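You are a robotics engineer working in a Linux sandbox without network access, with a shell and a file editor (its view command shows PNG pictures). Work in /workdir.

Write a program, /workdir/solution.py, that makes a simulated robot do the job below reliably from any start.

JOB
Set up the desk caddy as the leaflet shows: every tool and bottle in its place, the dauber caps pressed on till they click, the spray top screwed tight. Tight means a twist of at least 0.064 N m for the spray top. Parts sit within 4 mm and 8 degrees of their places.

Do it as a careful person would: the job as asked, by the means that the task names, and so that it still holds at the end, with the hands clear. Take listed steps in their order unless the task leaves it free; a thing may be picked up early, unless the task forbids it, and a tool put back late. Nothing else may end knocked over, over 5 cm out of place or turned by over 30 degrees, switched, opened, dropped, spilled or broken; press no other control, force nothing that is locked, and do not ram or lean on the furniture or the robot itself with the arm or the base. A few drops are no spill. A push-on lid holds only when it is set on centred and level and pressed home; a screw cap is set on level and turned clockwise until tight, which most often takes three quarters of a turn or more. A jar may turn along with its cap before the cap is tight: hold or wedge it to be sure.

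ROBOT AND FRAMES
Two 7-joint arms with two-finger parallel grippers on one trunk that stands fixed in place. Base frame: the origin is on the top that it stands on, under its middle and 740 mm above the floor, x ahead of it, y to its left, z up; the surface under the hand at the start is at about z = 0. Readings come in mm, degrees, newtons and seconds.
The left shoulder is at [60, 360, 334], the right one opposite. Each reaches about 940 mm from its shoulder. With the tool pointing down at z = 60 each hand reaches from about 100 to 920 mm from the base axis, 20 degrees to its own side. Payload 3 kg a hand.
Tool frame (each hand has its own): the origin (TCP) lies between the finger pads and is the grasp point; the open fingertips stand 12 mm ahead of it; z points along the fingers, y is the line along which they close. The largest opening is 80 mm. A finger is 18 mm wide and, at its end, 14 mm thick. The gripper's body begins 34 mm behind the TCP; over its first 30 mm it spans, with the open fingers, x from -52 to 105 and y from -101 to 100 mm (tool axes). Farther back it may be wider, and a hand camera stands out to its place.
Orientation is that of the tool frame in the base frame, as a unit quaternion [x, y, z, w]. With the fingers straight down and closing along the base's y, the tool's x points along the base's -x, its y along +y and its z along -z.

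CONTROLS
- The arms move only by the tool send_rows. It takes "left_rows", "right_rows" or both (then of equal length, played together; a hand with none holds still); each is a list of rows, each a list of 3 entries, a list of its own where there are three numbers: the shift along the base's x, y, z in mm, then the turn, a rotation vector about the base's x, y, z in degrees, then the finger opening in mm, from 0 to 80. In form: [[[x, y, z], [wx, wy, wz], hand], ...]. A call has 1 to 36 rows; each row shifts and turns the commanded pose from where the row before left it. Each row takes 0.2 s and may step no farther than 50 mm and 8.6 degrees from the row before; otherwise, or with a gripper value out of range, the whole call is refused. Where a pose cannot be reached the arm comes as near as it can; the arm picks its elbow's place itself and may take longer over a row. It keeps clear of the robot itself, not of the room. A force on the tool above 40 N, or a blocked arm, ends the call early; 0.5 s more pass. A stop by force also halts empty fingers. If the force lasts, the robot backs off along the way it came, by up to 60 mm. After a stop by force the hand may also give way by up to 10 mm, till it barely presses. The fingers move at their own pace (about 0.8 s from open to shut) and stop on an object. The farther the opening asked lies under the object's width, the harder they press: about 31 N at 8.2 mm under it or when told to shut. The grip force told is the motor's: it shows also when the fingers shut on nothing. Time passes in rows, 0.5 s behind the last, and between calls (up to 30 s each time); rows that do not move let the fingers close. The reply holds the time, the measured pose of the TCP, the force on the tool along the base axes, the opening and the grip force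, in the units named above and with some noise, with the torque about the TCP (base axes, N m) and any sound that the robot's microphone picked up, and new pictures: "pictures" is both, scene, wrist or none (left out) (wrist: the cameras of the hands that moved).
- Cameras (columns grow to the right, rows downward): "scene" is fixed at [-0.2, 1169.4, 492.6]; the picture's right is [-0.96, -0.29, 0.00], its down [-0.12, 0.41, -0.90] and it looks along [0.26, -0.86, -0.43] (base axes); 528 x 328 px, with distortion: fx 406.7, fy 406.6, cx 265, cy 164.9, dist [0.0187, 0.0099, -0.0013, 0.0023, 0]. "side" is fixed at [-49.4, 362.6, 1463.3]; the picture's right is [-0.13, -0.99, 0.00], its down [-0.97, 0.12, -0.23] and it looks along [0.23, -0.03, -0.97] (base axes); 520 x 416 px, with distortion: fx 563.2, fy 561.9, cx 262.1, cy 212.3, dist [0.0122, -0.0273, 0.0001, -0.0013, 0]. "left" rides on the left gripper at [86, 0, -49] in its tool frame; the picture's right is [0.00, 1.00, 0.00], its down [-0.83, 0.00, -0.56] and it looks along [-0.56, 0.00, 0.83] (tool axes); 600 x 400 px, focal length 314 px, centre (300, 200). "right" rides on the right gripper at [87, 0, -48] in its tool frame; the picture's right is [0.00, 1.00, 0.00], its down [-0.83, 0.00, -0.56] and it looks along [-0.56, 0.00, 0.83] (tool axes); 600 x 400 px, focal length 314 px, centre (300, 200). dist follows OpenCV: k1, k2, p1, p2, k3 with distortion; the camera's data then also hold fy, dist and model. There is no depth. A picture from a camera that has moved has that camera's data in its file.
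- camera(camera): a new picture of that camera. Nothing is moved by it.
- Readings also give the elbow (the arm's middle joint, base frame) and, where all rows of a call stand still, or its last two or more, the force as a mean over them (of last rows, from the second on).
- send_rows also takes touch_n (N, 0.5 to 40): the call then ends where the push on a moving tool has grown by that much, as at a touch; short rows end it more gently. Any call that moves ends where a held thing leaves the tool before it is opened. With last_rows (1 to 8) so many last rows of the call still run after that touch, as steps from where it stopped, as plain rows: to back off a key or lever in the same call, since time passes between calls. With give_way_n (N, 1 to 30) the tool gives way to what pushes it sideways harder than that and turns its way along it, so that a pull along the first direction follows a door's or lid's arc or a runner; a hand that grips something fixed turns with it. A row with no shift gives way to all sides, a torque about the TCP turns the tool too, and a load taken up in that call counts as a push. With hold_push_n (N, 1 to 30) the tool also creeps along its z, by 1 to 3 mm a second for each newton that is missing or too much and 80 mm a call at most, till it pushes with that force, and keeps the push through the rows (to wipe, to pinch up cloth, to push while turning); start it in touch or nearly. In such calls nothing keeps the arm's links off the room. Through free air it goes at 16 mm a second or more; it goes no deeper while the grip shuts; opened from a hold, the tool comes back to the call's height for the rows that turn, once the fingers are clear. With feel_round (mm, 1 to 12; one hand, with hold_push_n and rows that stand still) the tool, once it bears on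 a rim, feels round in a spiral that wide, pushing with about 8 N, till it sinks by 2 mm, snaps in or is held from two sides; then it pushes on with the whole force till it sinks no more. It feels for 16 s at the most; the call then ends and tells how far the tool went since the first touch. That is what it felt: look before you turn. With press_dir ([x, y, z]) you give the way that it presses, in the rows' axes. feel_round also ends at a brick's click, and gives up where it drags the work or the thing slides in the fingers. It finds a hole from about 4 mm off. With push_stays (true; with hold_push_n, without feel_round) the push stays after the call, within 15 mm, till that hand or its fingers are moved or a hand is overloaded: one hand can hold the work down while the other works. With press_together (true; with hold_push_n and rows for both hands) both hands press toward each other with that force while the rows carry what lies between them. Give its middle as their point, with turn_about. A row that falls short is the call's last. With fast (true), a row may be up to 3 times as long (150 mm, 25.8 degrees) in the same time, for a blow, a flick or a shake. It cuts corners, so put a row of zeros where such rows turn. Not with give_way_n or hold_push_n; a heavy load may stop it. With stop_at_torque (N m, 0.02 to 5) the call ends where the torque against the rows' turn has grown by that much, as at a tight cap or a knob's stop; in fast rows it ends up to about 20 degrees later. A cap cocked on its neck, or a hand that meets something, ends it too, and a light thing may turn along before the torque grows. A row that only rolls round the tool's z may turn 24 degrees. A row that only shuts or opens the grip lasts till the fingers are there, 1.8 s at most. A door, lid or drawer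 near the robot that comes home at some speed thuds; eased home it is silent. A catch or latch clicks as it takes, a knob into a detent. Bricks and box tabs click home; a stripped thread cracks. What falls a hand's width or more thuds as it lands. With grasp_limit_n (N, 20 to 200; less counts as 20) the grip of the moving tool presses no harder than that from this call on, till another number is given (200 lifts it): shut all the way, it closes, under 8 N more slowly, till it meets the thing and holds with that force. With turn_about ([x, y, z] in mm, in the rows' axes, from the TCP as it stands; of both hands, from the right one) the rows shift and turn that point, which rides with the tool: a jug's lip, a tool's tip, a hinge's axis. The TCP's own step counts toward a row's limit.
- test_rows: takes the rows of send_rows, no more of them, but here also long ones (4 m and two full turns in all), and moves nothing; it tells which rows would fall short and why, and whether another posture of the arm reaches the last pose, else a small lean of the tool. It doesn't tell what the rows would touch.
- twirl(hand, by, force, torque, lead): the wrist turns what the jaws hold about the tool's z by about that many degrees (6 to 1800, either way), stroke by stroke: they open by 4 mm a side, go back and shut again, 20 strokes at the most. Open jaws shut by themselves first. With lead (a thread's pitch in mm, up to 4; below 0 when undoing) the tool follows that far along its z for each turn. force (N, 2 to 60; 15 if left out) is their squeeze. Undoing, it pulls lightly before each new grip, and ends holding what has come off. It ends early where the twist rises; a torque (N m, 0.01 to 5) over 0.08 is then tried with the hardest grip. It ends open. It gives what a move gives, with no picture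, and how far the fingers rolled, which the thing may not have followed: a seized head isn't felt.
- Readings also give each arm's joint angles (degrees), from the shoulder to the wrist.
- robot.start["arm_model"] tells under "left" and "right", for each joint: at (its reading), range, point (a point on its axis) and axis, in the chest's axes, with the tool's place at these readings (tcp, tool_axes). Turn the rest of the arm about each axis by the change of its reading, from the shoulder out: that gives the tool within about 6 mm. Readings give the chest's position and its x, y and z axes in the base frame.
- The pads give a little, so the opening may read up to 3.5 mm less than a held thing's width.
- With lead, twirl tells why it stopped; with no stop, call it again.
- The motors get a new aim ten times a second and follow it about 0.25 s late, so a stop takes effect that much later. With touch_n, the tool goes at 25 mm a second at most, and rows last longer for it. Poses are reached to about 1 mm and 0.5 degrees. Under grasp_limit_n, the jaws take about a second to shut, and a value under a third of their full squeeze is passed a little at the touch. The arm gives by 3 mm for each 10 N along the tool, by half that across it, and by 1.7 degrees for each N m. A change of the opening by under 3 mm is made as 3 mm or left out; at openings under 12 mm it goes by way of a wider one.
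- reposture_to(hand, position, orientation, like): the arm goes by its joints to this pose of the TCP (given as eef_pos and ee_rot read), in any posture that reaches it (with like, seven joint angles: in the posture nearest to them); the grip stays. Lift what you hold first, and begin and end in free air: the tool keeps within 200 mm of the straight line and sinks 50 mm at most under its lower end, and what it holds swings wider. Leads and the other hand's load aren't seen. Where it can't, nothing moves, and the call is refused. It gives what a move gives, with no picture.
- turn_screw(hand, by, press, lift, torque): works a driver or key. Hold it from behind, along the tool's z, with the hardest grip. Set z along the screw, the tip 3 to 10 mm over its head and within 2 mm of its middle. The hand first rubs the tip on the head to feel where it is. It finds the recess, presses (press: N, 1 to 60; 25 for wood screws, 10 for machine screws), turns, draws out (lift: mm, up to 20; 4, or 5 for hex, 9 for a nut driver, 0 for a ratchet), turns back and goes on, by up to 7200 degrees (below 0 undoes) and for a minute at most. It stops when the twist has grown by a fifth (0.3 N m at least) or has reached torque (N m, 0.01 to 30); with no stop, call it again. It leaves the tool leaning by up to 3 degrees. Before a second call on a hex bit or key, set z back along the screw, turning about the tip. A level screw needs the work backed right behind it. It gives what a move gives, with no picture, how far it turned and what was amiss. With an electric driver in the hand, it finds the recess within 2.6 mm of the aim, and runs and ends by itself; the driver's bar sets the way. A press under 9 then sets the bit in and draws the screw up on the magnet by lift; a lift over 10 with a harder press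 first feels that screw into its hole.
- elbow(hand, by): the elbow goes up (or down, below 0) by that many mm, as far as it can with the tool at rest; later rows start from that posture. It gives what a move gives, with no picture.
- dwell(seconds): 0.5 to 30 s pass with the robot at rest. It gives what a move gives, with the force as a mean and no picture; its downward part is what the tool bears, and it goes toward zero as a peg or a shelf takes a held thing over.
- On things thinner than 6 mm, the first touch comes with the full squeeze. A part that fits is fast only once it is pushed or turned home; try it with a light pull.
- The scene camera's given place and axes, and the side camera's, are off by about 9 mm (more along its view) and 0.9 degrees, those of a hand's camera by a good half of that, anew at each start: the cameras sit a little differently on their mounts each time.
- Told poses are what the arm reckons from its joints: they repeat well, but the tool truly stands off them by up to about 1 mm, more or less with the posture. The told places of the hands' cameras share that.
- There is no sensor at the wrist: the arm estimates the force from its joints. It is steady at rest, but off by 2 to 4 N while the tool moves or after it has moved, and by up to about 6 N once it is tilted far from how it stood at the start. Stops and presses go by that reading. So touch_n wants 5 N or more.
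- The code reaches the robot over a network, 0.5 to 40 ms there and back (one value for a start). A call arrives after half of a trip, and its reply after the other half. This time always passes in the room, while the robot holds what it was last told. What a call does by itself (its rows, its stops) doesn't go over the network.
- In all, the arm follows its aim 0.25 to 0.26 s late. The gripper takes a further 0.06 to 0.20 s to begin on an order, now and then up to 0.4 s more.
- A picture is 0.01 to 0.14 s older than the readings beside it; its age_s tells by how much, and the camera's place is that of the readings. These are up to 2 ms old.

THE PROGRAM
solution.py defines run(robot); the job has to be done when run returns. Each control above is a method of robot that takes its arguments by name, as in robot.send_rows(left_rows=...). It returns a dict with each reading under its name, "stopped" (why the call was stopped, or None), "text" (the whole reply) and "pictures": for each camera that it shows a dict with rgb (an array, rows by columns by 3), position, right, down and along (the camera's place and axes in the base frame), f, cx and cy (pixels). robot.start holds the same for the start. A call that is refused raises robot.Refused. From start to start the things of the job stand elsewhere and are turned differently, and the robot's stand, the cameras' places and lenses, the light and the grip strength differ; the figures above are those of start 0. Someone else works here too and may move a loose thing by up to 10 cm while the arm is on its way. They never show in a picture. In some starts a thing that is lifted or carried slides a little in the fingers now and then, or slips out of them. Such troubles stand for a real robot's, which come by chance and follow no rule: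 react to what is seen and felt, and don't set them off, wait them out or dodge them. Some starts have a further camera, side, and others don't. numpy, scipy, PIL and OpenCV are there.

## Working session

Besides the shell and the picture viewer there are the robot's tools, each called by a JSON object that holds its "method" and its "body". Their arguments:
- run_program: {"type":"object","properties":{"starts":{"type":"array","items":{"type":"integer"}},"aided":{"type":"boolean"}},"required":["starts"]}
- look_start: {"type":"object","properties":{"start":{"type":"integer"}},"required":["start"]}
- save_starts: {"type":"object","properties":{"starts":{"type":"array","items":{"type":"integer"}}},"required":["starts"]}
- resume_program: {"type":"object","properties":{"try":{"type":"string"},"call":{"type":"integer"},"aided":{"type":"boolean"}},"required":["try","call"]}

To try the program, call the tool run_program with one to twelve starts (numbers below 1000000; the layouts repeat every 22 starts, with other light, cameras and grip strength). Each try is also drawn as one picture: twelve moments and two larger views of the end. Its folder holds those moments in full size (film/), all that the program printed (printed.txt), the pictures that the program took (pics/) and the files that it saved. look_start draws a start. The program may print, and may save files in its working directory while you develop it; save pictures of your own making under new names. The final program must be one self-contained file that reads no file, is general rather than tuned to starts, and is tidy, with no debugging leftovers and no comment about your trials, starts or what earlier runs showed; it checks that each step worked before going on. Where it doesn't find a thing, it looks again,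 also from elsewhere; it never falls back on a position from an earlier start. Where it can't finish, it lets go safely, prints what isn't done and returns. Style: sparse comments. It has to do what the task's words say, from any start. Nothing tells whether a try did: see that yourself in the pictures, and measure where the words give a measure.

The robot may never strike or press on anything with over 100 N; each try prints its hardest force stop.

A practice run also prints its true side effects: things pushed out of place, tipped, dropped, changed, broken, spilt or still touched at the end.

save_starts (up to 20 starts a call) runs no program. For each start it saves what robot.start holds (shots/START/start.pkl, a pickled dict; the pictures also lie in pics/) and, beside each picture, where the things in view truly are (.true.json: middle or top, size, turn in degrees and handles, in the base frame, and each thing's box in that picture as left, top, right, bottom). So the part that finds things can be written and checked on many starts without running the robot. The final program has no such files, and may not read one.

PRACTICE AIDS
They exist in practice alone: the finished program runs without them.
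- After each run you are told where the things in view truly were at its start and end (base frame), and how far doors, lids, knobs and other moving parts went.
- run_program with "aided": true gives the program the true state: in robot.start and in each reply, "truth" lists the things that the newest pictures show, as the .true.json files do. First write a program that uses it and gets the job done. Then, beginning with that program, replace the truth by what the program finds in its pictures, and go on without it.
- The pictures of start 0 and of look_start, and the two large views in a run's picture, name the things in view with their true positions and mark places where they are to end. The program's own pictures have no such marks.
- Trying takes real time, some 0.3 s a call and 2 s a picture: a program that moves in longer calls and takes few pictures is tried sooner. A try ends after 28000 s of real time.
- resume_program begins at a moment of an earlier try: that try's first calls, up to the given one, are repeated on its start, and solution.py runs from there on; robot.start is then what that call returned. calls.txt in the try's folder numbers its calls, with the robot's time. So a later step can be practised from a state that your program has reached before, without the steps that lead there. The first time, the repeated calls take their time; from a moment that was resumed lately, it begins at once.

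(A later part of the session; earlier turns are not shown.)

```bash
cd /workdir && cat src/30_vision.py src/40_world.py
```

```text
# ---------------------------------------------------------------- vision

TABLE_RGB = np.array([111.0, 136.0, 120.0])
LEVELS = 40
BLIND = LEVELS ** 3
DICE = np.random.default_rng(1)


def tints(rgb):
    level = np.log((rgb + 8) / (TABLE_RGB + 8))
    return np.stack([level[..., 0] - level[..., 1], level[..., 2] - level[..., 1], level.mean(-1)], -1)


def colour_table():
    """For each quantised colour, how much more it looks like each of COLOURS than like the table or anything."""
    steps = 400 * ((np.arange(LEVELS) + 0.5) / LEVELS) ** 2
    seen = tints(np.stack(np.meshgrid(steps, steps, steps, indexing="ij"), -1).reshape(-1, 3))
    like = []
    for model in COLOURS.values():
        spread = np.zeros((3, 3))
        spread[np.tril_indices(3)] = model[3:]
        off = np.linalg.solve(spread, (seen - model[:3]).T)
        like.append((1 + (off ** 2).sum(0) / 8) ** -5.5 / np.linalg.det(spread))
    like = np.array(like).T
    odds = like / (like + like[:, :1] * (np.arange(len(COLOURS)) > 0) + 12)
    odds[:, 0] = like[:, 0] / (like[:, 0] + 12)
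    odds = np.c_[odds, 1 - odds[:, 0]]
    return np.vstack([odds, 0 * odds[:1]]).astype(np.float32)


LIKENESS = colour_table()


class Camera:
    def __init__(self):
        self.error, self.table = Pose(), TABLE_RGB

    def balance(self, rgb):
        pixels = cv2.resize(rgb, None, fx=0.2, fy=0.2, interpolation=cv2.INTER_AREA).reshape(-1, 3).astype(float)
        tint, table = tints(pixels), self.table
        for within in (0.14, 0.07, 0.05):
            green = (norm(tint[:, :2] - tints(table)[:2]) < within) & (abs(tint[:, 2]) < 0.9)
            if green.mean() < 0.04:
                break
            table = np.percentile(pixels[green], 60, axis=0)
        else:
            self.table = table
        return rgb * (TABLE_RGB / self.table).astype(np.float32)


class View:
    def __init__(self, picture, camera, screens=()):
        rgb, self.camera = np.ascontiguousarray(picture["rgb"]), camera
        self.f, self.middle = picture["f"], np.array([picture["cx"], picture["cy"]]) - 0.5
        if "dist" in picture:
            K = np.array([[self.f, 0, self.middle[0]], [0, picture["fy"], self.middle[1]], [0, 0, 1]])
            rgb = cv2.undistort(rgb, K, np.asarray(picture["dist"], float))
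        axes = np.array([picture["right"], picture["down"], picture["along"]], float).T
        self.told = Pose(picture["position"], Rotation.from_matrix(axes).as_matrix())
        self.rgb = rgb
        level = np.sqrt(cv2.GaussianBlur(camera.balance(rgb), (0, 0), 0.7) / 400)
        self.code = (np.minimum(level * LEVELS, LEVELS - 1).astype(int) @ [LEVELS ** 2, LEVELS, 1]).astype(np.uint16)
        self.code[[0, -1]] = self.code[:, [0, -1]] = BLIND
        self.code = self.without(*screens).code

    def without(self, *screens):
        """The same view, blind wherever one of these clouds of points shows."""
        view = copy.copy(self)
        view.code = self.code.copy()
        for points in screens:
            uv, depth = self.project(points)
            if (depth > 5).any():
                hull = cv2.convexHull(uv[depth > 5].astype(np.int32))
                cv2.fillConvexPoly(view.code, hull, BLIND)
                cv2.polylines(view.code, [hull], True, BLIND, 9)
        return view

    @property
    def pose(self):
        return self.told @ self.camera.error

    def flatten(self, local):
        depth = local[..., 2]
        return local[..., :2] * (self.f / np.maximum(depth, 1e-3))[..., None] + self.middle, depth

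    def project(self, points):
        return self.flatten(self.pose.inv()(points))

    def sample(self, image, uv):
        rows, columns = image.shape
        return image[np.clip(uv[..., 1] + 0.5, 0, rows - 1).astype(int),
                     np.clip(uv[..., 0] + 0.5, 0, columns - 1).astype(int)]

    def codes(self, uv):
        return self.sample(self.code, uv)


def match(shape, p, R, views, count=160):
    """How well poses fit the pictures: the right colours within the outline, and not around it."""
    P, N, C = (v[:count] for v in shape.skin)
    H, n1, n2, tint = (v[:count] for v in shape.halo)
    total, weight = np.zeros(len(p)), np.zeros(len(p))
    for view in views:
        camera = view.pose
        uv, depth = view.project(p + R @ shape.centre)
        slack = shape.reach * view.f / np.maximum(depth, 1)
        k = np.flatnonzero((depth > 10) & (abs(uv - view.middle) < view.middle + slack[:, None]).all(1))
        axes = (R[k].transpose(0, 2, 1) @ camera.R).astype(np.float32)
        origin = ((p[k] - camera.p) @ camera.R).astype(np.float32)[:, None]
        eye = np.einsum("nji,nj->ni", R[k], camera.p - p[k])
        far = norm(eye - shape.centre)[:, None]

        def share(points, heed, *colours):
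            code = view.codes(view.flatten(points.astype(np.float32) @ axes + origin)[0])
            shown, like = heed * (code != BLIND), np.max([LIKENESS[code, c] for c in colours], 0)
            return (like * shown).sum(1) / (shown.sum(1) + 1e-6), shown.sum(1) / (heed.sum(1) + 1e-6)

        inside, shown = share(P, np.maximum(eye @ N.T - (N * P).sum(1), 0) / far, C)
        limb = (eye @ n1.T - (n1 * H).sum(1) + 3) * (eye @ n2.T - (n2 * H).sum(1) + 3) < 0.06 * far ** 2
        around, _ = share(H, limb, tint, shape.colour)
        heed = shown ** 2 * (300 / np.maximum(far[:, 0], 150))
        total[k] += heed * (inside - 0.7 * around)
        weight[k] += heed
    return total / (weight + 0.1)


def shake(pose, frame, x):
    """Copies of a pose, each shifted and turned by a row of x in the axes of frame."""
    turns = frame.R @ rotmat(x[:, 3:]) @ frame.R.T
    return frame.p + x[:, :3] @ frame.R.T + turns @ (pose.p - frame.p), turns @ pose.R


def polish(shape, pose, views, sigma, frame=None, rounds=5, count=120):
    frame = frame or Pose(pose(shape.centre))
    best, sigma = np.zeros(6), np.asarray(sigma, float)
    for level in 0.62 ** np.arange(rounds):
        x = best + level * sigma * DICE.normal(size=(count, 6)) * (np.arange(count) > 0)[:, None]
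        score = match(shape, *shake(pose, frame, x), views)
        score -= 0.004 * ((x / np.maximum(sigma, 1e-6)) ** 2).sum(1)
        best = x[np.argsort(-score)[:3 if level > 0.3 else 8]].mean(0)
    p, R = shake(pose, frame, best[None])
    return Pose(p[0], R[0]), match(shape, p, R, views, 400)[0]


def search(shape, views, low, high, rests, allowed, keep=3):
    """The best allowed places for a shape within a rectangle, as (score, pose); rests are poses over the origin."""
    step = shape.grain
    grid = np.mgrid[low[0]:high[0]:step, low[1]:high[1]:step, 0:1].reshape(3, -1).T
    grid = grid[allowed(grid)]
    P, _, C = shape.skin
    found = []
    for rest in rests:
        anchor = P[norm(P - shape.centre).argmin()] if not shape.holds(shape.centre) else shape.centre
        alike = LIKENESS[:, np.flatnonzero(np.bincount(C) > 20)].max(1)
        codes = np.array([view.codes(view.project(grid + rest(anchor) * UP)[0]) for view in views])
        evidence = alike[codes].sum(0) / ((codes != BLIND).sum(0) + 0.3)
        cells = np.argsort(-evidence)[:1500]
        cells = grid[cells[evidence[cells] > 0.3]]
        span = norm((rest(shape.corners) - rest(anchor))[:, :2]).max()
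        turning = shape.order > 0 or 1 < rest.tilt() < 179
        yaws = np.arange(0, 360, np.clip(np.degrees(2 * step / span), 5, 30)) if turning else np.zeros(1)
        R = np.tile(rz(yaws), (len(cells), 1, 1))
        p = np.repeat(cells, len(yaws), 0) + R @ (rest.p - rest(anchor) * (1, 1, 0))
        R = R @ rest.R
        for count, left in ((30, 4000), (80, 400), (160, 300)):
            if len(p) > left or count == 160:
                score = np.concatenate([match(shape, p[i:i + 8000], R[i:i + 8000], views, count)
                                        for i in range(0, max(len(p), 1), 8000)])
                k = np.argsort(-score)[:left]
                p, R = p[k], R[k]
        sigma = (step, step, 0, 0, 0, np.degrees(1.5 * step / span) * turning)
        for _ in range(keep):
            if len(p):
                pose, score = polish(shape, Pose(p[0], R[0]), views, sigma, rounds=4, count=60)
                found.append((score, pose))
                other = norm(p + R @ shape.centre - pose(shape.centre)) > 0.6 * np.sort(shape.size)[1] + 5
                other |= turning & ((R * pose.R).sum((1, 2)) < 1.5)
                other[0] = False
                p, R = p[other], R[other]
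    return sorted(found, key=lambda f: -f[0])


def outline(shape, pose, view, hidden=None):
    """The edges of a shape that a view shows: points, their outward image normals, and the colours on both sides."""
    P, T, n1, n2, c1, c2, bulging = shape.edges
    ray = unit(pose.inv()(view.pose.p) - P)
    f1, f2 = (n1 * ray).sum(1), (n2 * ray).sum(1)
    limb = bulging & (f1 * f2 < 0)
    crease = (np.minimum(f1, f2) > 0.15) & ((c1 != c2) | ((n1 * n2).sum(1) < 0.6))
    k = np.flatnonzero((limb | crease) & (abs((T * ray).sum(1)) < 0.97))
    path = P[k, None] + ray[k, None] * np.geomspace(1.5, 2 * shape.reach, 14)[:, None]
    k = k[~shape.holds(path, -0.25).any(1)]
    if hidden:
        k = k[~hidden(pose(P[k]), view.pose.p)]
    P, T, ray, n1, n2, limb = P[k], T[k], ray[k], n1[k], n2[k], limb[k]
    across = unit(np.cross(T, ray))
    away = np.where(limb[:, None], n1 + n2, (n2 - n1) * np.where(bulging[k], 1, -1)[:, None])
    flat = norm(away) < 1e-3
    away[flat] = UP
    across *= np.where((across * away).sum(1) < 0, -1, 1)[:, None]
    first = ~limb | (f1[k] > 0)
    inner = np.where(first, c1[k], c2[k])
    outer = np.where(limb, np.where(first, c2[k], c1[k]), c2[k])
    outer[limb & (outer != COLOUR["shade"])] = -1
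    uv = view.project(pose(P))[0]
    along = unit(view.project(pose(P + 0.1 * T))[0] - uv)
    normal = along[:, ::-1] * (-1, 1)
    normal *= np.sign(((view.project(pose(P + 0.1 * across))[0] - uv) * normal).sum(1))[:, None]
    shown = (view.codes(uv + 4 * normal) != BLIND) & (view.codes(uv - 4 * normal) != BLIND)
    return pose(P)[shown], normal[shown], inner[shown], outer[shown]


def find_edges(view, uv, normal, inner, outer, reach):
    """Offset along each normal to the likeliest edge within reach pixels, and its clarity."""
    s = np.arange(-np.ceil(reach) - 3, np.ceil(reach) + 3.1, 0.5)
    line = uv[:, None] + s[:, None] * normal[:, None]
    profile = 0
    for side in (-1.2, 0, 1.2):
        at = (line + side * normal[:, None, ::-1] * (-1, 1)).astype(np.float32)
        profile = profile + cv2.remap(view.rgb, at[..., 0], at[..., 1], cv2.INTER_LINEAR).astype(np.float32) / 3
    profile = ndimage.gaussian_filter1d(profile, 1.2, axis=1)
    slope = profile[:, 7:-5] - profile[:, 5:-7]
    slope = norm(slope - 0.6 * slope.mean(2, keepdims=True)) / np.sqrt(profile[:, 6:-6].mean(2) + 30)
    code = view.codes(line)
    own = LIKENESS[code, inner[:, None]]
    beyond = np.where((outer >= 0)[:, None], LIKENESS[code, outer[:, None]], 1 - own)
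    clarity = slope / (slope + 0.6) * (0.3 + 0.7 * own[:, 1:-11]) * (0.3 + 0.7 * beyond[:, 11:-1])
    s = s[6:-6]
    peak = np.zeros_like(slope, bool)
    peak[:, 1:-1] = (slope[:, 1:-1] >= slope[:, :-2]) & (slope[:, 1:-1] > slope[:, 2:]) & (slope[:, 1:-1] > 0.2)
    k = np.clip((peak * clarity * np.exp(-0.7 * (s / reach) ** 2)).argmax(1), 1, len(s) - 2)
    i = np.arange(len(k))
    before, top, after = slope[i, k - 1], slope[i, k], slope[i, k + 1]
    return s[k] + 0.25 * (before - after) / np.minimum(before - 2 * top + after, -1e-6), (peak * clarity)[i, k]


def fit(shape, pose, views, sigma, frame=None, hidden=None, slack=2.5, cameras=()):
    """Pose that lays the shape's edges on those in the pictures, and the share of them that it finds there.

    sigma: how far it may be off, along and about the axes of frame; slack: the first error allowed for, in mm.
    The mounting errors of the given cameras are fitted along with it."""
    frame = frame or Pose(pose(shape.centre))
    local = frame.inv() @ pose
    prior = 1 / np.maximum(np.r_[sigma, np.tile([4, 4, 10, 0.5, 0.5, 0.5], len(cameras))], 1e-4) ** 2
    x = np.concatenate([np.zeros(6), *([*c.error.p, *rotvec(c.error.R)] for c in cameras)])
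    support = 0.0
    for level in np.geomspace(slack, 0.4, 3 + int(slack > 1.6) + int(slack > 5)):
        A, b, w, reaches = [], [], [], []
        for view in views:
            P, normal, inner, outer = outline(shape, pose, view, hidden)
            if len(P) < 6:
                continue
            uv, depth = view.project(P)
            reach = max(2.0, level * view.f / np.median(depth) + 1)
            offset, clarity = find_edges(view, uv, normal, inner, outer, reach)
            g = np.c_[normal * view.f, -(normal * (uv - view.middle)).sum(1)] / depth[:, None]
            pull = g @ view.pose.R.T @ frame.R
            rows = [pull, np.radians(np.cross((P - frame.p) @ frame.R - x[:3], pull))]
            for camera in cameras:
                rows += [v * (camera is view.camera) for v in (-g, -np.radians(np.cross(view.pose.inv()(P), g)))]
            A.append(np.hstack(rows))
            b.append(offset)
            w.append(clarity)
            reaches.append(np.full(len(P), reach))
        if not A:
            break
        A, b, w, reaches = (np.concatenate(v) for v in (A, b, w, reaches))
        step = np.zeros(len(x))
        for share in (0.8, 0.5, 0.35, 0.3, 0.3):
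            heed = 0.6 * w / (1 + ((b - A @ step) / (share * reaches)) ** 2) ** 2
            step = np.linalg.solve(A.T @ (heed[:, None] * A) + np.diag(prior), A.T @ (heed * b) - prior * x)
        x += step
        pose = frame.nudged(x) @ local
        for k, camera in enumerate(cameras):
            camera.error = Pose().nudged(x[6 + 6 * k:])
        support = np.mean((abs(b - A @ step) < 1.2) & (w > 0.08))
    return pose, support
# ---------------------------------------------------------------- world

CELL, COARSE = 2.0, 5
GRID_LOW, GRID_SIZE = np.array([-400.0, -1100.0]), np.array([650, 1100])
DESK = np.array([-40.0, -850.0]), np.array([720.0, 900.0])
DAUBERS = ("black dauber", "teal dauber", "pink dauber")
CAPS = ("first cap", "second cap", "third cap")


def cells(points):
    return tuple(np.moveaxis(np.clip((points[..., :2] - GRID_LOW) / CELL, 0, GRID_SIZE - 1).astype(int), -1, 0))


def widen(heights, mm):
    n = int(round(mm / CELL))
    square = int(round(0.41 * n))
    heights = cv2.dilate(heights, np.ones((2 * square + 1,) * 2, np.uint8))
    return cv2.dilate(heights, cv2.getStructuringElement(cv2.MORPH_CROSS, (3, 3)), iterations=n - square)


def stamp(heights, points):
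    np.maximum.at(heights, cells(points), points[:, 2].astype(np.float32))


class Relief:
    """The height of whatever stands on the desk. What is clear of it stays clear when it is lifted."""

    def __init__(self, heights):
        self.widened = {0: heights}

    def height(self, points, margin=0):
        if margin not in self.widened:
            self.widened[margin] = widen(self.widened[0], margin)
        return self.widened[margin][cells(points)]

    def hides(self, points, eye):
        path = points[:, None] + unit(eye - points)[:, None] * np.arange(3, 200, 2.5)[:, None]
        nearer = norm(path - points[:, None]) < norm(eye - points)[:, None]
        return (nearer & (path[..., 2] < self.height(path) - 1.5)).any(1)


class Thing:
    def __init__(self, name):
        self.name, self.kind = name, "cap" if name in CAPS else name
        self.shape = SHAPES[self.kind]
        self.pose = self.host = None

    @property
    def centre(self):
        return self.pose(self.shape.centre)


class World:
    def __init__(self, shoulders):
        self.cameras = {hand: Camera() for hand in HANDS}
        names = ("caddy", "leaflet", "rack", "holder", *WELLS, *SLOTS, *CUP_HOLES, *CAPS, "spray top")
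        self.things = {name: Thing(name) for name in names}
        self.wall = 630.0
        self.robot = np.zeros(GRID_SIZE, np.float32)
        stamp(self.robot, SHAPES["mast"].points)
        for shoulder in shoulders:
            stamp(self.robot, SHAPES["pedestal"].points + shoulder * (1, 1, 0))
        self.clutter = np.full(GRID_SIZE, 280, np.float32)
        self.bulk = np.zeros(GRID_SIZE, bool)

    def __getitem__(self, name):
        return self.things[name]

    def riders(self, host):
        direct = [thing for thing in self.things.values() if thing.host is host]
        return direct + [rider for thing in direct for rider in self.riders(thing)]

    def move(self, thing, pose):
        """Gives a thing a new pose; whatever stands in it goes along."""
        for rider in self.riders(thing):
            rider.pose = pose @ thing.pose.inv() @ rider.pose
        thing.pose = pose

    def relief(self, *without, clutter=True):
        heights = self.robot.copy()
        if clutter:
            heights = np.maximum(heights, self.clutter)
            heights[int((self.wall - GRID_LOW[0]) / CELL):] = 2000
        for thing in self.things.values():
            if thing.pose is not None and thing not in without:
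                stamp(heights, thing.pose(thing.shape.points))
        return Relief(heights)

    def map_clutter(self, views):
        """Outlines, from the bare desk that shows around it, all that is neither desk nor a known thing."""
        step, levels = CELL * COARSE, np.arange(0, 290, 20.0)
        size = GRID_SIZE // COARSE
        floor = np.dstack([*np.meshgrid(*(GRID_LOW[k] + step * (np.arange(size[k]) + 0.5) for k in (0, 1)), indexing="ij"),
                           np.zeros(size)])
        voxels = floor[:, :, None] + levels[:, None] * UP
        free = np.zeros(voxels.shape[:3], bool)
        for view in views:
            bare = cv2.erode((LIKENESS[view.code, 0] > 0.5).astype(np.uint8), np.ones((3, 3), np.uint8))
            uv, depth = view.project(voxels)
            free |= (view.sample(bare, uv) > 0) & (depth > 0)
        known = self.relief(clutter=False).height(floor, 16) > 0
        strange = cv2.morphologyEx((~free[..., 0] & ~known).astype(np.uint8), cv2.MORPH_OPEN, np.ones((2, 2), np.uint8),
                                   anchor=(0, 0))
        heights = strange * np.minimum(np.cumprod(~free, 2).sum(2) * 20 + 10, 280)
        bulk = cv2.morphologyEx(strange, cv2.MORPH_OPEN, np.ones((9, 9), np.uint8))
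        self.clutter, bulk = (np.kron(v, np.ones((COARSE, COARSE))).astype(np.float32) for v in (heights, bulk))
        self.clutter, self.bulk = widen(self.clutter, 6), widen(bulk, 8) > 0

    def likeness(self, thing, pose, views, relief):
        """How far the thing's colours show where it would be seen, and how much of it would be seen."""
        P, N, C = thing.shape.skin
        total = weight = 0.0
        for view in views:
            eye = view.pose.p
            ray = unit(pose.inv()(eye) - P)
            uv, depth = view.project(pose(P))
            code = view.codes(uv)
            k = np.flatnonzero(((ray * N).sum(1) > 0.2) & (code != BLIND) & (depth > 10))
            path = P[k, None] + ray[k, None] * np.geomspace(2, 2 * thing.shape.reach, 10)[:, None]
            k = k[~thing.shape.holds(path).any(1) & ~relief.hides(pose(P[k]), eye)]
            total, weight = total + LIKENESS[code[k], C[k]].sum(), weight + len(k)
        return total / max(weight, 1), weight / len(P)

    def settle(self, thing, pose, views, relief, slack=3.0):
        """Fits a thing that rests on a level floor; gives its pose and how sure it is."""
        turning = thing.shape.order > 0 or pose.tilt() > 20
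        sigma = (slack, slack, 0.3, 0.1, 0.1, 60 * slack / thing.shape.reach * turning)
        pose, support = fit(thing.shape, pose, views, sigma, hidden=relief.hides, slack=slack)
        return pose, support * self.likeness(thing, pose, views, relief)[0]

    def find(self, thing, views, area=DESK, rests=None, shape=None):
        """The likeliest place of a thing that nothing else is known to take up, and how sure it is."""
        shape = shape or thing.shape
        relief = self.relief(thing, *self.riders(thing), clutter=False)
        rests = rests or [shape.resting(shape.rests[0])]
        floor = max(rest(shape.corners)[:, 2].min() for rest in rests)

        def allowed(points):
            return (relief.height(points) < floor + 4) & ~(self.bulk[cells(points)] & (shape.reach < 150))

        best = None, 0.0
        for score, pose in search(shape, views, *area, rests, allowed)[:4]:
            skin = pose(shape.skin[0])
            if np.mean(skin[:, 2] < relief.height(skin) - 3) < 0.15 and score > 0.15:
                model = copy.copy(thing)
                model.shape = shape
                pose, sure = self.settle(model, pose, views, relief, max(4.0, shape.reach / 12))
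                if np.sqrt(sure * score) > best[1]:
                    best = pose, np.sqrt(sure * score)
        return best
```

```bash
cd /workdir && cat src/50_arm.py src/60_plan.py
```

```text
# ---------------------------------------------------------------- arms

# Boxes in the tool's frame; a finger's y counts outward from its pad.
FINGER = np.array([((-9, 0, -4), (9, 14.5, 12)), ((-10, 0, -12), (10, 18, -4)), ((-10, 0, -20), (10, 22, -12)),
                   ((-11, 2, -34), (11, 27, -20))], float)
PALM = np.array([((-21, -102, -50), (21, 102, -34)), ((-26, -102, -75), (26, 102, -50)),
                 ((-32, -102, -105), (32, 102, -75)), ((-52, -18, -86), (-20, 18, -42)),
                 ((82, -16, -54), (99, 16, -46)), ((72, -16, -64), (106, 16, -54)), ((72, -16, -88), (111, 16, -64)),
                 ((20, -8, -100), (75, 8, -60))], float)
FINGER_OUTLINE = np.array([(side * x, y, z) for side in (-1, 1) for x, y, z in (
    (9, 0, 12), (9, 14, 12), (9, 0, -6), (11, 20, -6), (12, 4, -30), (15, 60, -34))], float)
EYE = Pose((86, 0, -49), ry(-34.2))


class Setback(Exception):
    """A step that didn't go as planned."""


def finger_boxes(opening):
    one = FINGER + (0, opening / 2, 0)
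    return np.vstack([one, np.sort(one * (1, -1, 1), axis=1)])


def within(boxes, points, margin):
    points = points[..., None, :]
    return ((points > boxes[:, 0] - margin) & (points < boxes[:, 1] + margin)).all(-1).any(-1)


def box_cloud(boxes, step):
    clouds = []
    for low, high in boxes:
        axes = [np.linspace(a, b, int(np.ceil((b - a) / step)) + 1) for a, b in zip(low, high)]
        grid = np.stack(np.meshgrid(*axes), -1).reshape(-1, 3)
        clouds.append(grid[((grid == low) | (grid == high)).any(1)])
    cloud = np.vstack(clouds)
    return cloud[~within(boxes, cloud, -0.5)].astype(np.float32)


@cache
def finger_cloud(opening):
    return box_cloud(finger_boxes(opening), 9)


PALM_CLOUD = box_cloud(PALM, 14)


class Arm:
    def __init__(self, name, robot, readings):
        self.name, self.robot, self.readings = name, robot, readings
        self.chain = Chain(robot.start["arm_model"][name], np.array(robot.start["chest position"]))
        self.camera, self.opening = Camera(), 80.0
        self.held = self.hold = None
        self.side = np.sign(self.chain.shoulder[1])
        self.berth = Pose(self.chain.shoulder * (1, 1, 0) + (140, 400 * self.side, 380), tool_axes(70 * self.side))
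        self.berth_posture = self.chain.postures(self.berth.p[None], self.berth.R[None])[0][0, 0]

    def reading(self, name):
        return np.array(self.readings[f"{self.name}_{name}"], float)

    @property
    def pose(self):
        return Pose(self.reading("eef_pos"), Rotation.from_quat(self.reading("ee_rot")).as_matrix())

    @property
    def posture(self):
        return self.reading("joint angles")

    @property
    def width(self):
        return float(self.reading("width"))

    @property
    def parked(self):
        return norm(self.pose.p - self.berth.p) < 30

    def cloud(self):
        """Points over the hand and what it holds, in the tool's frame."""
        load = [self.hold(self.held.shape.points[::25])] if self.held else []
        return np.vstack([PALM_CLOUD, finger_cloud(round(self.width)), *load]).astype(np.float32)

    def call(self, control, **arguments):
        reply = getattr(self.robot, control)(**arguments)
        self.readings.update(reply)
        return reply

    def rows(self, path, mm, degrees):
        rows, start = [], self.pose
        for pose in path:
            n = steps_between(start, pose, mm, degrees)
            rows += [[((pose.p - start.p) / n).tolist(), (rotvec(pose.R @ start.R.T) / n).tolist(), self.opening]] * n
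            start = pose
        return rows

    def send(self, rows, pictures=None, **options):
        for first in range(0, len(rows), 36):
            wanted = {"pictures": pictures} if pictures and first + 36 >= len(rows) else {}
            reply = self.call("send_rows", **{f"{self.name}_rows": rows[first:first + 36]}, **wanted, **options)
            if reply["stopped"]:
                break
        return reply

    def still(self, count):
        return [[[0, 0, 0], [0, 0, 0], self.opening]] * count

    def can_glide(self, *path):
        return "fall short" not in self.robot.test_rows(**{f"{self.name}_rows": self.rows(path, 900, 90)})["text"]

    def glide(self, *path, mm=40.0, look=False):
        """Moves through free air, and gives the hand camera's view from there if asked."""
        reply = self.send(self.rows(path, mm, 8) + self.still(2 * look), "wrist" if look else None)
        if reply["stopped"]:
            raise Setback(reply["stopped"].split(";")[0])
        if path and norm(self.pose.p - path[-1].p) > 6:
            raise Setback(f"the {self.name} hand fell short")
        return self.view(reply) if look else None

    def look(self):
        return self.glide(look=True)

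    def view(self, reply):
        fingers = [self.pose((FINGER_OUTLINE + (0, self.width / 2, 0)) * (1, side, 1)) for side in (-1, 1)]
        view = View(reply["pictures"][self.name], self.camera, fingers)
        view.tool = self.pose
        return view

    def feel(self, *legs, force=8.0):
        """Goes to each (pose, mm a row) till it touches something; tells whether it did."""
        rows, start = [], self.pose
        for pose, mm in legs:
            n = steps_between(start, pose, mm, 2)
            rows += [[((pose.p - start.p) / n).tolist(), (rotvec(pose.R @ start.R.T) / n).tolist(), self.opening]] * n
            start = pose
        return bool(self.send(rows, touch_n=force)["stopped"])

    def set_fingers(self, opening):
        self.opening = float(np.clip(opening, 0, 80))
        self.send(self.still(1))

    def swing(self, pose, posture):
        try:
            reply = self.call("reposture_to", hand=self.name, position=pose.p.tolist(), like=posture.tolist(),
                              orientation=Rotation.from_matrix(pose.R).as_quat().tolist())
        except self.robot.Refused:
            return False
        if reply["stopped"]:
            raise Setback(reply["stopped"].split(";")[0])
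        return True
# ---------------------------------------------------------------- planning

Grip = namedtuple("Grip", "pose width opening cost")
Station = namedtuple("Station", "cost hand tool posture strain")
Route = namedtuple("Route", "cost station rise swings sink")

TOOLS = (*CUP_HOLES, "ruler", "creaser")
# heights at which a thing may be gripped, the best first, and headings of the hand
HOLDS = {
    **{name: ((55, 63, 48), (0,)) for name in DAUBERS},
    "spritz bottle": ((51, 57, 80, 75, 42), (0,)), "mister": ((66, 76, 54), (0,)), "scrubber": ((46, 39), (0,)),
    "dome brush": ((38,), (0,)), "cap": ((14, 9.5), (0,)), "spray top": ((13.5, 8), (0,)),
    "cup": ((62, 52), (0, 180, 20, -20, 160, 200, 40, -40, 140, 220)), "divider": ((68, 56), (0,)),
    "glue pen": ((88, 94, 102, 108, 60, 45), (0,)), "detail brush": ((88, 94, 102, 60, 45), (0,)),
    "mop brush": ((88, 94, 104, 116, 70, 50), (0,)), "ruler": ((80, 60, 120, 134, 42), (90, 270, 0, 180)),
    "creaser": ((80, 60, 100, 106, 42), (90, 270, 0, 180)),
}
# how far from upright a thing rights itself when it is let go
RIGHTING = {"spray top": 28, "cap": 28}
REST_COST, LAY_COST, PASS_COST = 12.0, 34.0, 9.0
BARE = Relief(np.zeros(GRID_SIZE, np.float32))


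def make_grip(shape, pose, cost=0.0):
    """The grip with the tool at this pose in the thing's frame, or None if the hand doesn't fit round it there."""
    points = pose.inv()(shape.points[::3])
    x, y, z = abs(points[:, 0]), abs(points[:, 1]), points[:, 2]
    pads = (x < 9) & (z > -6) & (z < 12)
    if not pads.any() or within(PALM, points[z < -30], 3).any():
        return None
    width = 2 * y[pads].max()
    touched = shape.points[::3][pads & (2 * y > width - 1.2)]
    if np.ptp(touched[:, 2]) < 4 or (2 * y[(x < 11) & (z < 0)] > width + 2).any():
        return None
    return Grip(pose, width, min(80, 2 * round(max(width + 10, 16) / 2)), cost)


@cache
def grips_of(kind):
    heights, spins = HOLDS[kind]
    grips = []
    for rank, height in enumerate(heights):
        for spin in spins:
            for lean in np.arange(-90, 91, 7.5):
                for back, price in ((0, 0), (4, 1), (8, 3), (11, 8)):
                    pose = Pose(UP * height, tool_axes(spin, lean)).nudged((0, 0, -back, 0, 0, 0))
                    price += rank / 3 + abs(lean) / (60 if kind in TOOLS else 18) + 1.5 * bool(lean % 15) + (spin % 90 > 0)
                    if back < 11 or abs(lean) == 90:
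                        grips.append(make_grip(SHAPES[kind], pose, price))
    return sorted(filter(None, grips), key=lambda grip: grip.cost)


def spins_of(thing):
    """The turns about its own axis that leave a thing as it was."""
    return rz(np.arange(0, 360, 15.0 if thing.shape.order == 0 else 180.0 if thing.kind == "divider" else 360.0))


def levelled(thing, pose):
    """The same pose, with a round thing spun so that its x lies level."""
    if thing.shape.order or pose.tilt() < 20:
        return pose
    return Pose(pose.p, rz(heading(pose.R[:, 2]) + 90) @ rx(pose.tilt()))


def ball_gaps(a, b, mine, theirs):
    gaps = norm(a[:, mine, None] - b[:, None, theirs]) - BALL_RADII[mine, None] - BALL_RADII[theirs]
    return gaps.min((1, 2))


def hands_fit(one, other):
    """Whether two hands can have these grips at once, and come and go."""
    if not -0.75 < one.pose.R[:, 2] @ other.pose.R[:, 2] < 0.55:
        return False
    for a, b in ((one, other), (other, one)):
        cloud = (a.pose.inv() @ b.pose)(np.vstack([PALM_CLOUD, finger_cloud(b.opening)])[::2])
        if within(np.vstack([PALM, finger_boxes(a.opening)]), cloud, 14).any():
            return False
    return True


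class Planner:
    def __init__(self, world, arms):
        self.world, self.arms = world, arms
        self.barred = []

    def other(self, arm):
        return next(other for other in self.arms if other is not arm)

    def room(self, p, R, opening, relief):
        """The price of the narrowest gap between the hand at each pose and what stands around."""
        cost, k = np.full(len(p), np.inf), np.flatnonzero(R[:, 2, 2] < 0.1)
        axes, origin = R.transpose(0, 2, 1).astype(np.float32), p[:, None].astype(np.float32)
        for margin, price in ((2, 8), (4, 3), (8, 1), (14, 0)):
            for cloud, side, above in ((finger_cloud(opening), margin, 0.4 + margin / 20), (PALM_CLOUD, margin + 4, margin + 2)):
                points = cloud @ axes[k] + origin[k]
                k = k[(points[..., 2] - relief.height(points, side) > above).all(1)]
            cost[k] = price
        return cost

    def strain(self, arm, q, relief, beside=None, hands_meet=False):
        """The price of each posture for being near a joint's end, the robot or the room."""
        other = self.other(arm)
        balls, theirs = arm.chain.balls(q), other.chain.balls(np.atleast_2d(other.berth_posture if beside is None else beside))
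        fore, every = BALL_LINKS >= 5, BALL_LINKS >= 0
        gap = ball_gaps(balls, balls, fore, BALL_LINKS <= 2)
        gap = np.minimum(gap, ball_gaps(balls, theirs, (BALL_LINKS >= 3) & ~IN_HAND, every) - 20)
        gap = np.minimum(gap, ball_gaps(balls, theirs, IN_HAND, ~IN_HAND if hands_meet else every) - 10)
        for size, margin in ((BALL_RADII < 50, 54), (BALL_RADII >= 50, 66)):
            k = size & (BALL_LINKS >= 4) & ~IN_HAND
            gap = np.minimum(gap, (balls[:, k, 2] - 0.9 * BALL_RADII[k] - relief.height(balls[:, k], margin)).min(1))
        slack = arm.chain.slack(q)
        cost = np.maximum(0, 20 - slack) / 6 + np.maximum(0, 40 - gap) / 12 + abs(q[:, 2]) / 150
        return np.where((slack > 2) & (gap > 5), cost, np.inf)

    def stations(self, arm, p, R, opening, relief, rise, cost=0.0):
        """Those of the tool's poses that the arm can take and rise from, the best first."""
        cost = cost + self.room(p, R, opening, relief)
        for hand, tool in self.barred:
            cost[(hand == arm.name) & (norm(p - tool.p) < 8) & ((R * tool.R).sum((1, 2)) > 2.96)] = np.inf
        k = np.flatnonzero(np.isfinite(cost) & (norm(p - 150 * R[:, :, 2] - arm.chain.shoulder) < 830))
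        if not len(k):
            return []
        q, ok = arm.chain.postures(p[k], R[k])
        k, q = np.repeat(k, ok.sum(1)), q[ok]
        if not len(k):
            return []
        high, ok = arm.chain.solve(q, p[k] + rise * UP, R[k], 5)
        strain = np.maximum(self.strain(arm, q, relief), self.strain(arm, high, relief)) + np.where(ok, 0, np.inf)
        best = {}
        for i in np.argsort(cost[k] + strain):
            if np.isfinite(strain[i]):
                best.setdefault(k[i], Station(cost[k[i]] + strain[i], arm.name, Pose(p[k[i]], R[k[i]]), q[i], strain[i]))
        return list(best.values())

    def stations_for(self, arm, thing, pose, grip, relief, rise, picking=False):
        R = pose.R @ spins_of(thing)
        p, R = pose.p + R @ grip.pose.p, R @ grip.pose.R
        cost = np.where(abs(R[:, 2, 1]) > 0.3, np.inf, 6 * abs(R[:, 2, 1])) if picking else 0.0
        return self.stations(arm, p, R, grip.opening, relief, rise, cost)

    def viewpoints(self, arm, target, distances, taken=()):
        """Stations from which the hand's camera looks at a point, unlike the views already taken."""
        yaw, lean, far = (v.ravel() for v in np.meshgrid(np.arange(0, 360, 30.0), (34.0, 17.0, 0.0, -17.0), distances))
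        R = tool_axes(yaw, lean)
        along = R @ EYE.R[:, 2]
        eye = target - far[:, None] * along
        cost = abs(lean - 34) / 25 + (far - distances[0]) / 60
        for view in taken:
            cost += 4 * np.exp(-(norm(eye - view.pose.p) / 90) ** 2)
        relief = self.world.relief()
        cost += 6 * np.array([relief.hides(target[None] + 15 * UP, e)[0] for e in eye])
        return self.stations(arm, eye - R @ EYE.p, R, 80, Relief(relief.widened[0] + 25), 10, cost)

    def low_routes(self, arm, stations, hover, relief):
        """Ways by rows, no higher than need be."""
        start, cloud, share = arm.pose, arm.cloud()[::2], np.linspace(0, 1, 13)
        routes, paths = [], []
        for station in stations:
            goal = station.tool
            short = twist(goal.R @ start.R.T)
            for sweep in (short, short - 360 * np.sign(short)):
                if abs(sweep) > 300:
                    continue
                R = rz(sweep * share) @ rotmat(share[:, None] * rotvec(rz(-sweep) @ goal.R @ start.R.T)) @ start.R
                around = cloud @ R.transpose(0, 2, 1)
                for bulge in (0, 90, 200, -90):
                    p = start.p + share[:, None] * (goal.raised(hover).p - start.p)
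                    p[:, 0] += bulge * np.sin(np.pi * share)
                    price, cruise = min((price + (need := (relief.height(around + p[:, None], margin) - around[..., 2]).max() + 22)
                                         / 60, need) for margin, price in ((24, 0), (8, 2), (4, 5)))
                    if cruise < 480:
                        p[:, 2] = np.maximum(p[:, 2], cruise)
                        cost = station.cost - station.strain + price + abs(sweep) / 150 + abs(bulge) / 120
                        across = [Pose(*pose) for pose in zip(p, R)]
                        routes.append(Route(cost, station, [across[0], *across, across[-1], goal.raised(hover)], (), ()))
                        paths.append([start.towards(across[0], 0.5), *across,
                                      *(across[-1].towards(goal, s) for s in (0.35, 0.7, 1))])
        if not routes:
            return []
        q, strain = np.tile(arm.posture, (len(routes), 1)), []
        for poses in zip(*paths):
            q, ok = arm.chain.solve(q, np.array([a.p for a in poses]), np.array([a.R for a in poses]), 4)
            strain.append(self.strain(arm, q, relief, self.other(arm).posture) + np.where(ok, 0, np.inf))
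        strain = 0.7 * strain[-1] + 0.3 * np.max(strain, 0)
        return [route._replace(cost=route.cost + s) for route, s in zip(routes, strain) if np.isfinite(s)]

    def can_swing(self, arm, a, b, relief):
        q = a + np.linspace(0, 1, 15)[:, None] * (b - a)
        p, R = arm.chain.tool(q)
        line = unit(p[-1] - p[0])
        along = np.clip((p - p[0]) @ line, 0, norm(p[-1] - p[0]))
        points = arm.cloud()[::3] @ R.transpose(0, 2, 1) + p[:, None]
        return (norm(p - p[0] - along[:, None] * line).max() < 180 and p[:, 2].min() > min(p[0, 2], p[-1, 2]) - 40
                and (points[1:-1, :, 2] - relief.height(points[1:-1], 24)).min() > 40
                and np.isfinite(self.strain(arm, q[1:-1], relief, self.other(arm).posture)).all())

    def perches(self, arm, pose, posture, relief):
        """Poses high above this one, or above and farther out, that the arm gets to in a straight line."""
        outward = unit((pose.p - arm.chain.shoulder) * (1, 1, 0))
        heights = np.unique(np.maximum(pose.p[2], (240, 300, 360, 420)))
        p = np.array([pose.at_height(z).p + out * outward for z in heights for out in (0, 70, 150, -90)])
        R, q, ok = np.tile(pose.R, (len(p), 1, 1)), np.tile(posture, (len(p), 1)), True
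        for share in (0.25, 0.5, 0.75, 1):
            at = pose.p + share * (p - pose.p)
            q, reached = arm.chain.solve(q, at, R, 4)
            points = (arm.cloud()[::2] @ pose.R.T)[None] + at[:, None]
            clear = (points[..., 2] > relief.height(points, 8) + 8).all(1) | (norm((p - pose.p)[:, :2]) < 1)
            ok &= reached & clear & np.isfinite(self.strain(arm, q, relief, self.other(arm).posture))
        ok |= norm(p - pose.p) < 1
        first = {p[k, 2]: k for k in np.flatnonzero(ok)[::-1]}
        return [(Pose(p[k], pose.R), q[k]) for k in first.values()]

    def high_route(self, arm, station, hover, relief):
        """A way by the joints, above everything, which ends in the station's own posture."""
        ends = [self.perches(arm, arm.pose, arm.posture, relief),
                self.perches(arm, station.tool.raised(hover), station.posture, relief)]
        pairs = sorted(((a, b) for a in ends[0] for b in ends[1]), key=lambda pair: pair[0][0].p[2] + pair[1][0].p[2])
        for detour in (False, True):
            for a, b in pairs:
                stops = [a, b]
                if detour:
                    middle = (a[1] + b[1]) / 2 * (1, 0, 0, 0, 0, 0, 1) + (0, -20, 0, 135, 0, 65, 0)
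                    stops.insert(1, (Pose(*(v[0] for v in arm.chain.tool(middle[None]))), middle))
                if all(self.can_swing(arm, one[1], two[1], relief) for one, two in zip(stops, stops[1:])):
                    cost = station.cost + (11 if arm.held else 5) + 2 * detour
                    return Route(cost, station, [a[0]], stops[1:], [station.tool.raised(hover)])
        return None

    def routes(self, arm, stations, hover):
        relief = self.world.relief(arm.held)
        now = arm.pose.R
        near = sorted(stations, key=lambda s: s.cost + norm(rotvec(s.tool.R @ now.T)) / 120)[:5]
        routes = self.low_routes(arm, near, hover, relief)
        routes += filter(None, (self.high_route(arm, station, hover, relief) for station in stations[:3]))
        return sorted(routes, key=lambda route: route.cost)


class Errand:
    """The ways of bringing one thing to its seat: straight, from hand to hand, or with a rest on the desk."""

    def __init__(self, planner, thing, seat, depth):
        self.planner, self.thing, self.seat, self.depth = planner, thing, seat, depth
        self.relief = planner.world.relief(thing)
        self.grips = grips_of(thing.kind)
        self.known = {}

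    def recall(self, key, work):
            self.known[key] = work()

    def seatings(self, arm, grip):
        return self.recall((arm.name, grip), lambda: self.planner.stations_for(
            arm, self.thing, self.seat, grip, self.relief, self.depth + 12))

    def seating_cost(self, arm, grip):
        stations = self.seatings(arm, grip)
        return stations[0].cost if stations else np.inf

    def takers(self, arm, relayed=False):
        """The grips that this arm can take the thing over with, to seat it or to hand it back, with their cost."""
        def priced():
            if relayed:
                grips = [grip for grip in self.grips if grip.cost < 3 and abs(grip.pose.R[2, 2]) < 0.1]
                costs = [self.passing_cost(arm, grip, False) for grip in grips]
            else:
                grips = [grip for grip in self.grips if grip.cost < 4.5]
                costs = [self.seating_cost(arm, grip) for grip in grips]
            pairs = [(grip.cost + cost, grip) for grip, cost in zip(grips, costs) if np.isfinite(cost)]
            return sorted(pairs, key=lambda pair: pair[0])[:60]

        return self.recall((arm.name, relayed), priced)

    def passes(self, arm, grip, relays=True):
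        """Grips for the other hand to take the thing over with, the best first."""
        for relayed in (False, True)[:1 + relays] if self.thing.kind in TOOLS else ():
            for cost, taker in self.takers(self.planner.other(arm), relayed):
                for spin in spins_of(self.thing)[::3]:
                    turned = taker._replace(pose=Pose(R=spin) @ taker.pose)
                    if hands_fit(grip, turned):
                        yield cost + PASS_COST, turned

    def passing_cost(self, arm, grip, relays=True):
        return next(self.passes(arm, grip, relays), (np.inf,))[0]

    def rest_poses(self):
        """Poses over the origin in which the thing may be put down, with their cost."""
        shape, slant = self.thing.shape, RIGHTING.get(self.thing.kind, 0)
        poses = [(REST_COST if tilt == 0 else LAY_COST, shape.resting(tilt)) for tilt in shape.rests]
        return poses + [(REST_COST + tilt / 10, shape.resting(tilt)) for tilt in (slant / 2, slant) if slant]

    def resting_cost(self, grip):
        costs = []
        for cost, pose in self.rest_poses():
            R = pose.R @ spins_of(self.thing)
            p, R = pose.p + R @ grip.pose.p, R @ grip.pose.R
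            costs.append(cost + (self.planner.room(p, R, grip.opening, BARE) + 30 * abs(R[:, 2, 1])).min())
        return min(costs)

    def pick(self, pose=None, relays=True, limit=np.inf):
        """The cost of the best whole way, with the arm, the grip and the stations for taking the thing up."""
        pose = levelled(self.thing, pose or self.thing.pose)
        best, options = (limit, None, None, []), []
        for grip in self.grips:
            for arm in self.planner.arms:
                cost = grip.cost + 0.7 * arm.parked
                if cost < best[0] - 1:
                    stations = self.planner.stations_for(arm, self.thing, pose, grip, self.relief, 40, True)
                    if stations:
                        options.append((cost + stations[0].cost, arm, grip, stations))
                        total = options[-1][0] + self.seating_cost(arm, grip)
                        best = (total, *options[-1][1:]) if total < best[0] else best
        for cost, arm, grip, stations in sorted(options, key=lambda option: option[0])[:40] if relays else ():
            if cost + PASS_COST + 3 < best[0]:
                total = cost + min(self.resting_cost(grip), self.passing_cost(arm, grip))
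                best = (total, arm, grip, stations) if total < best[0] else best
        return best
```

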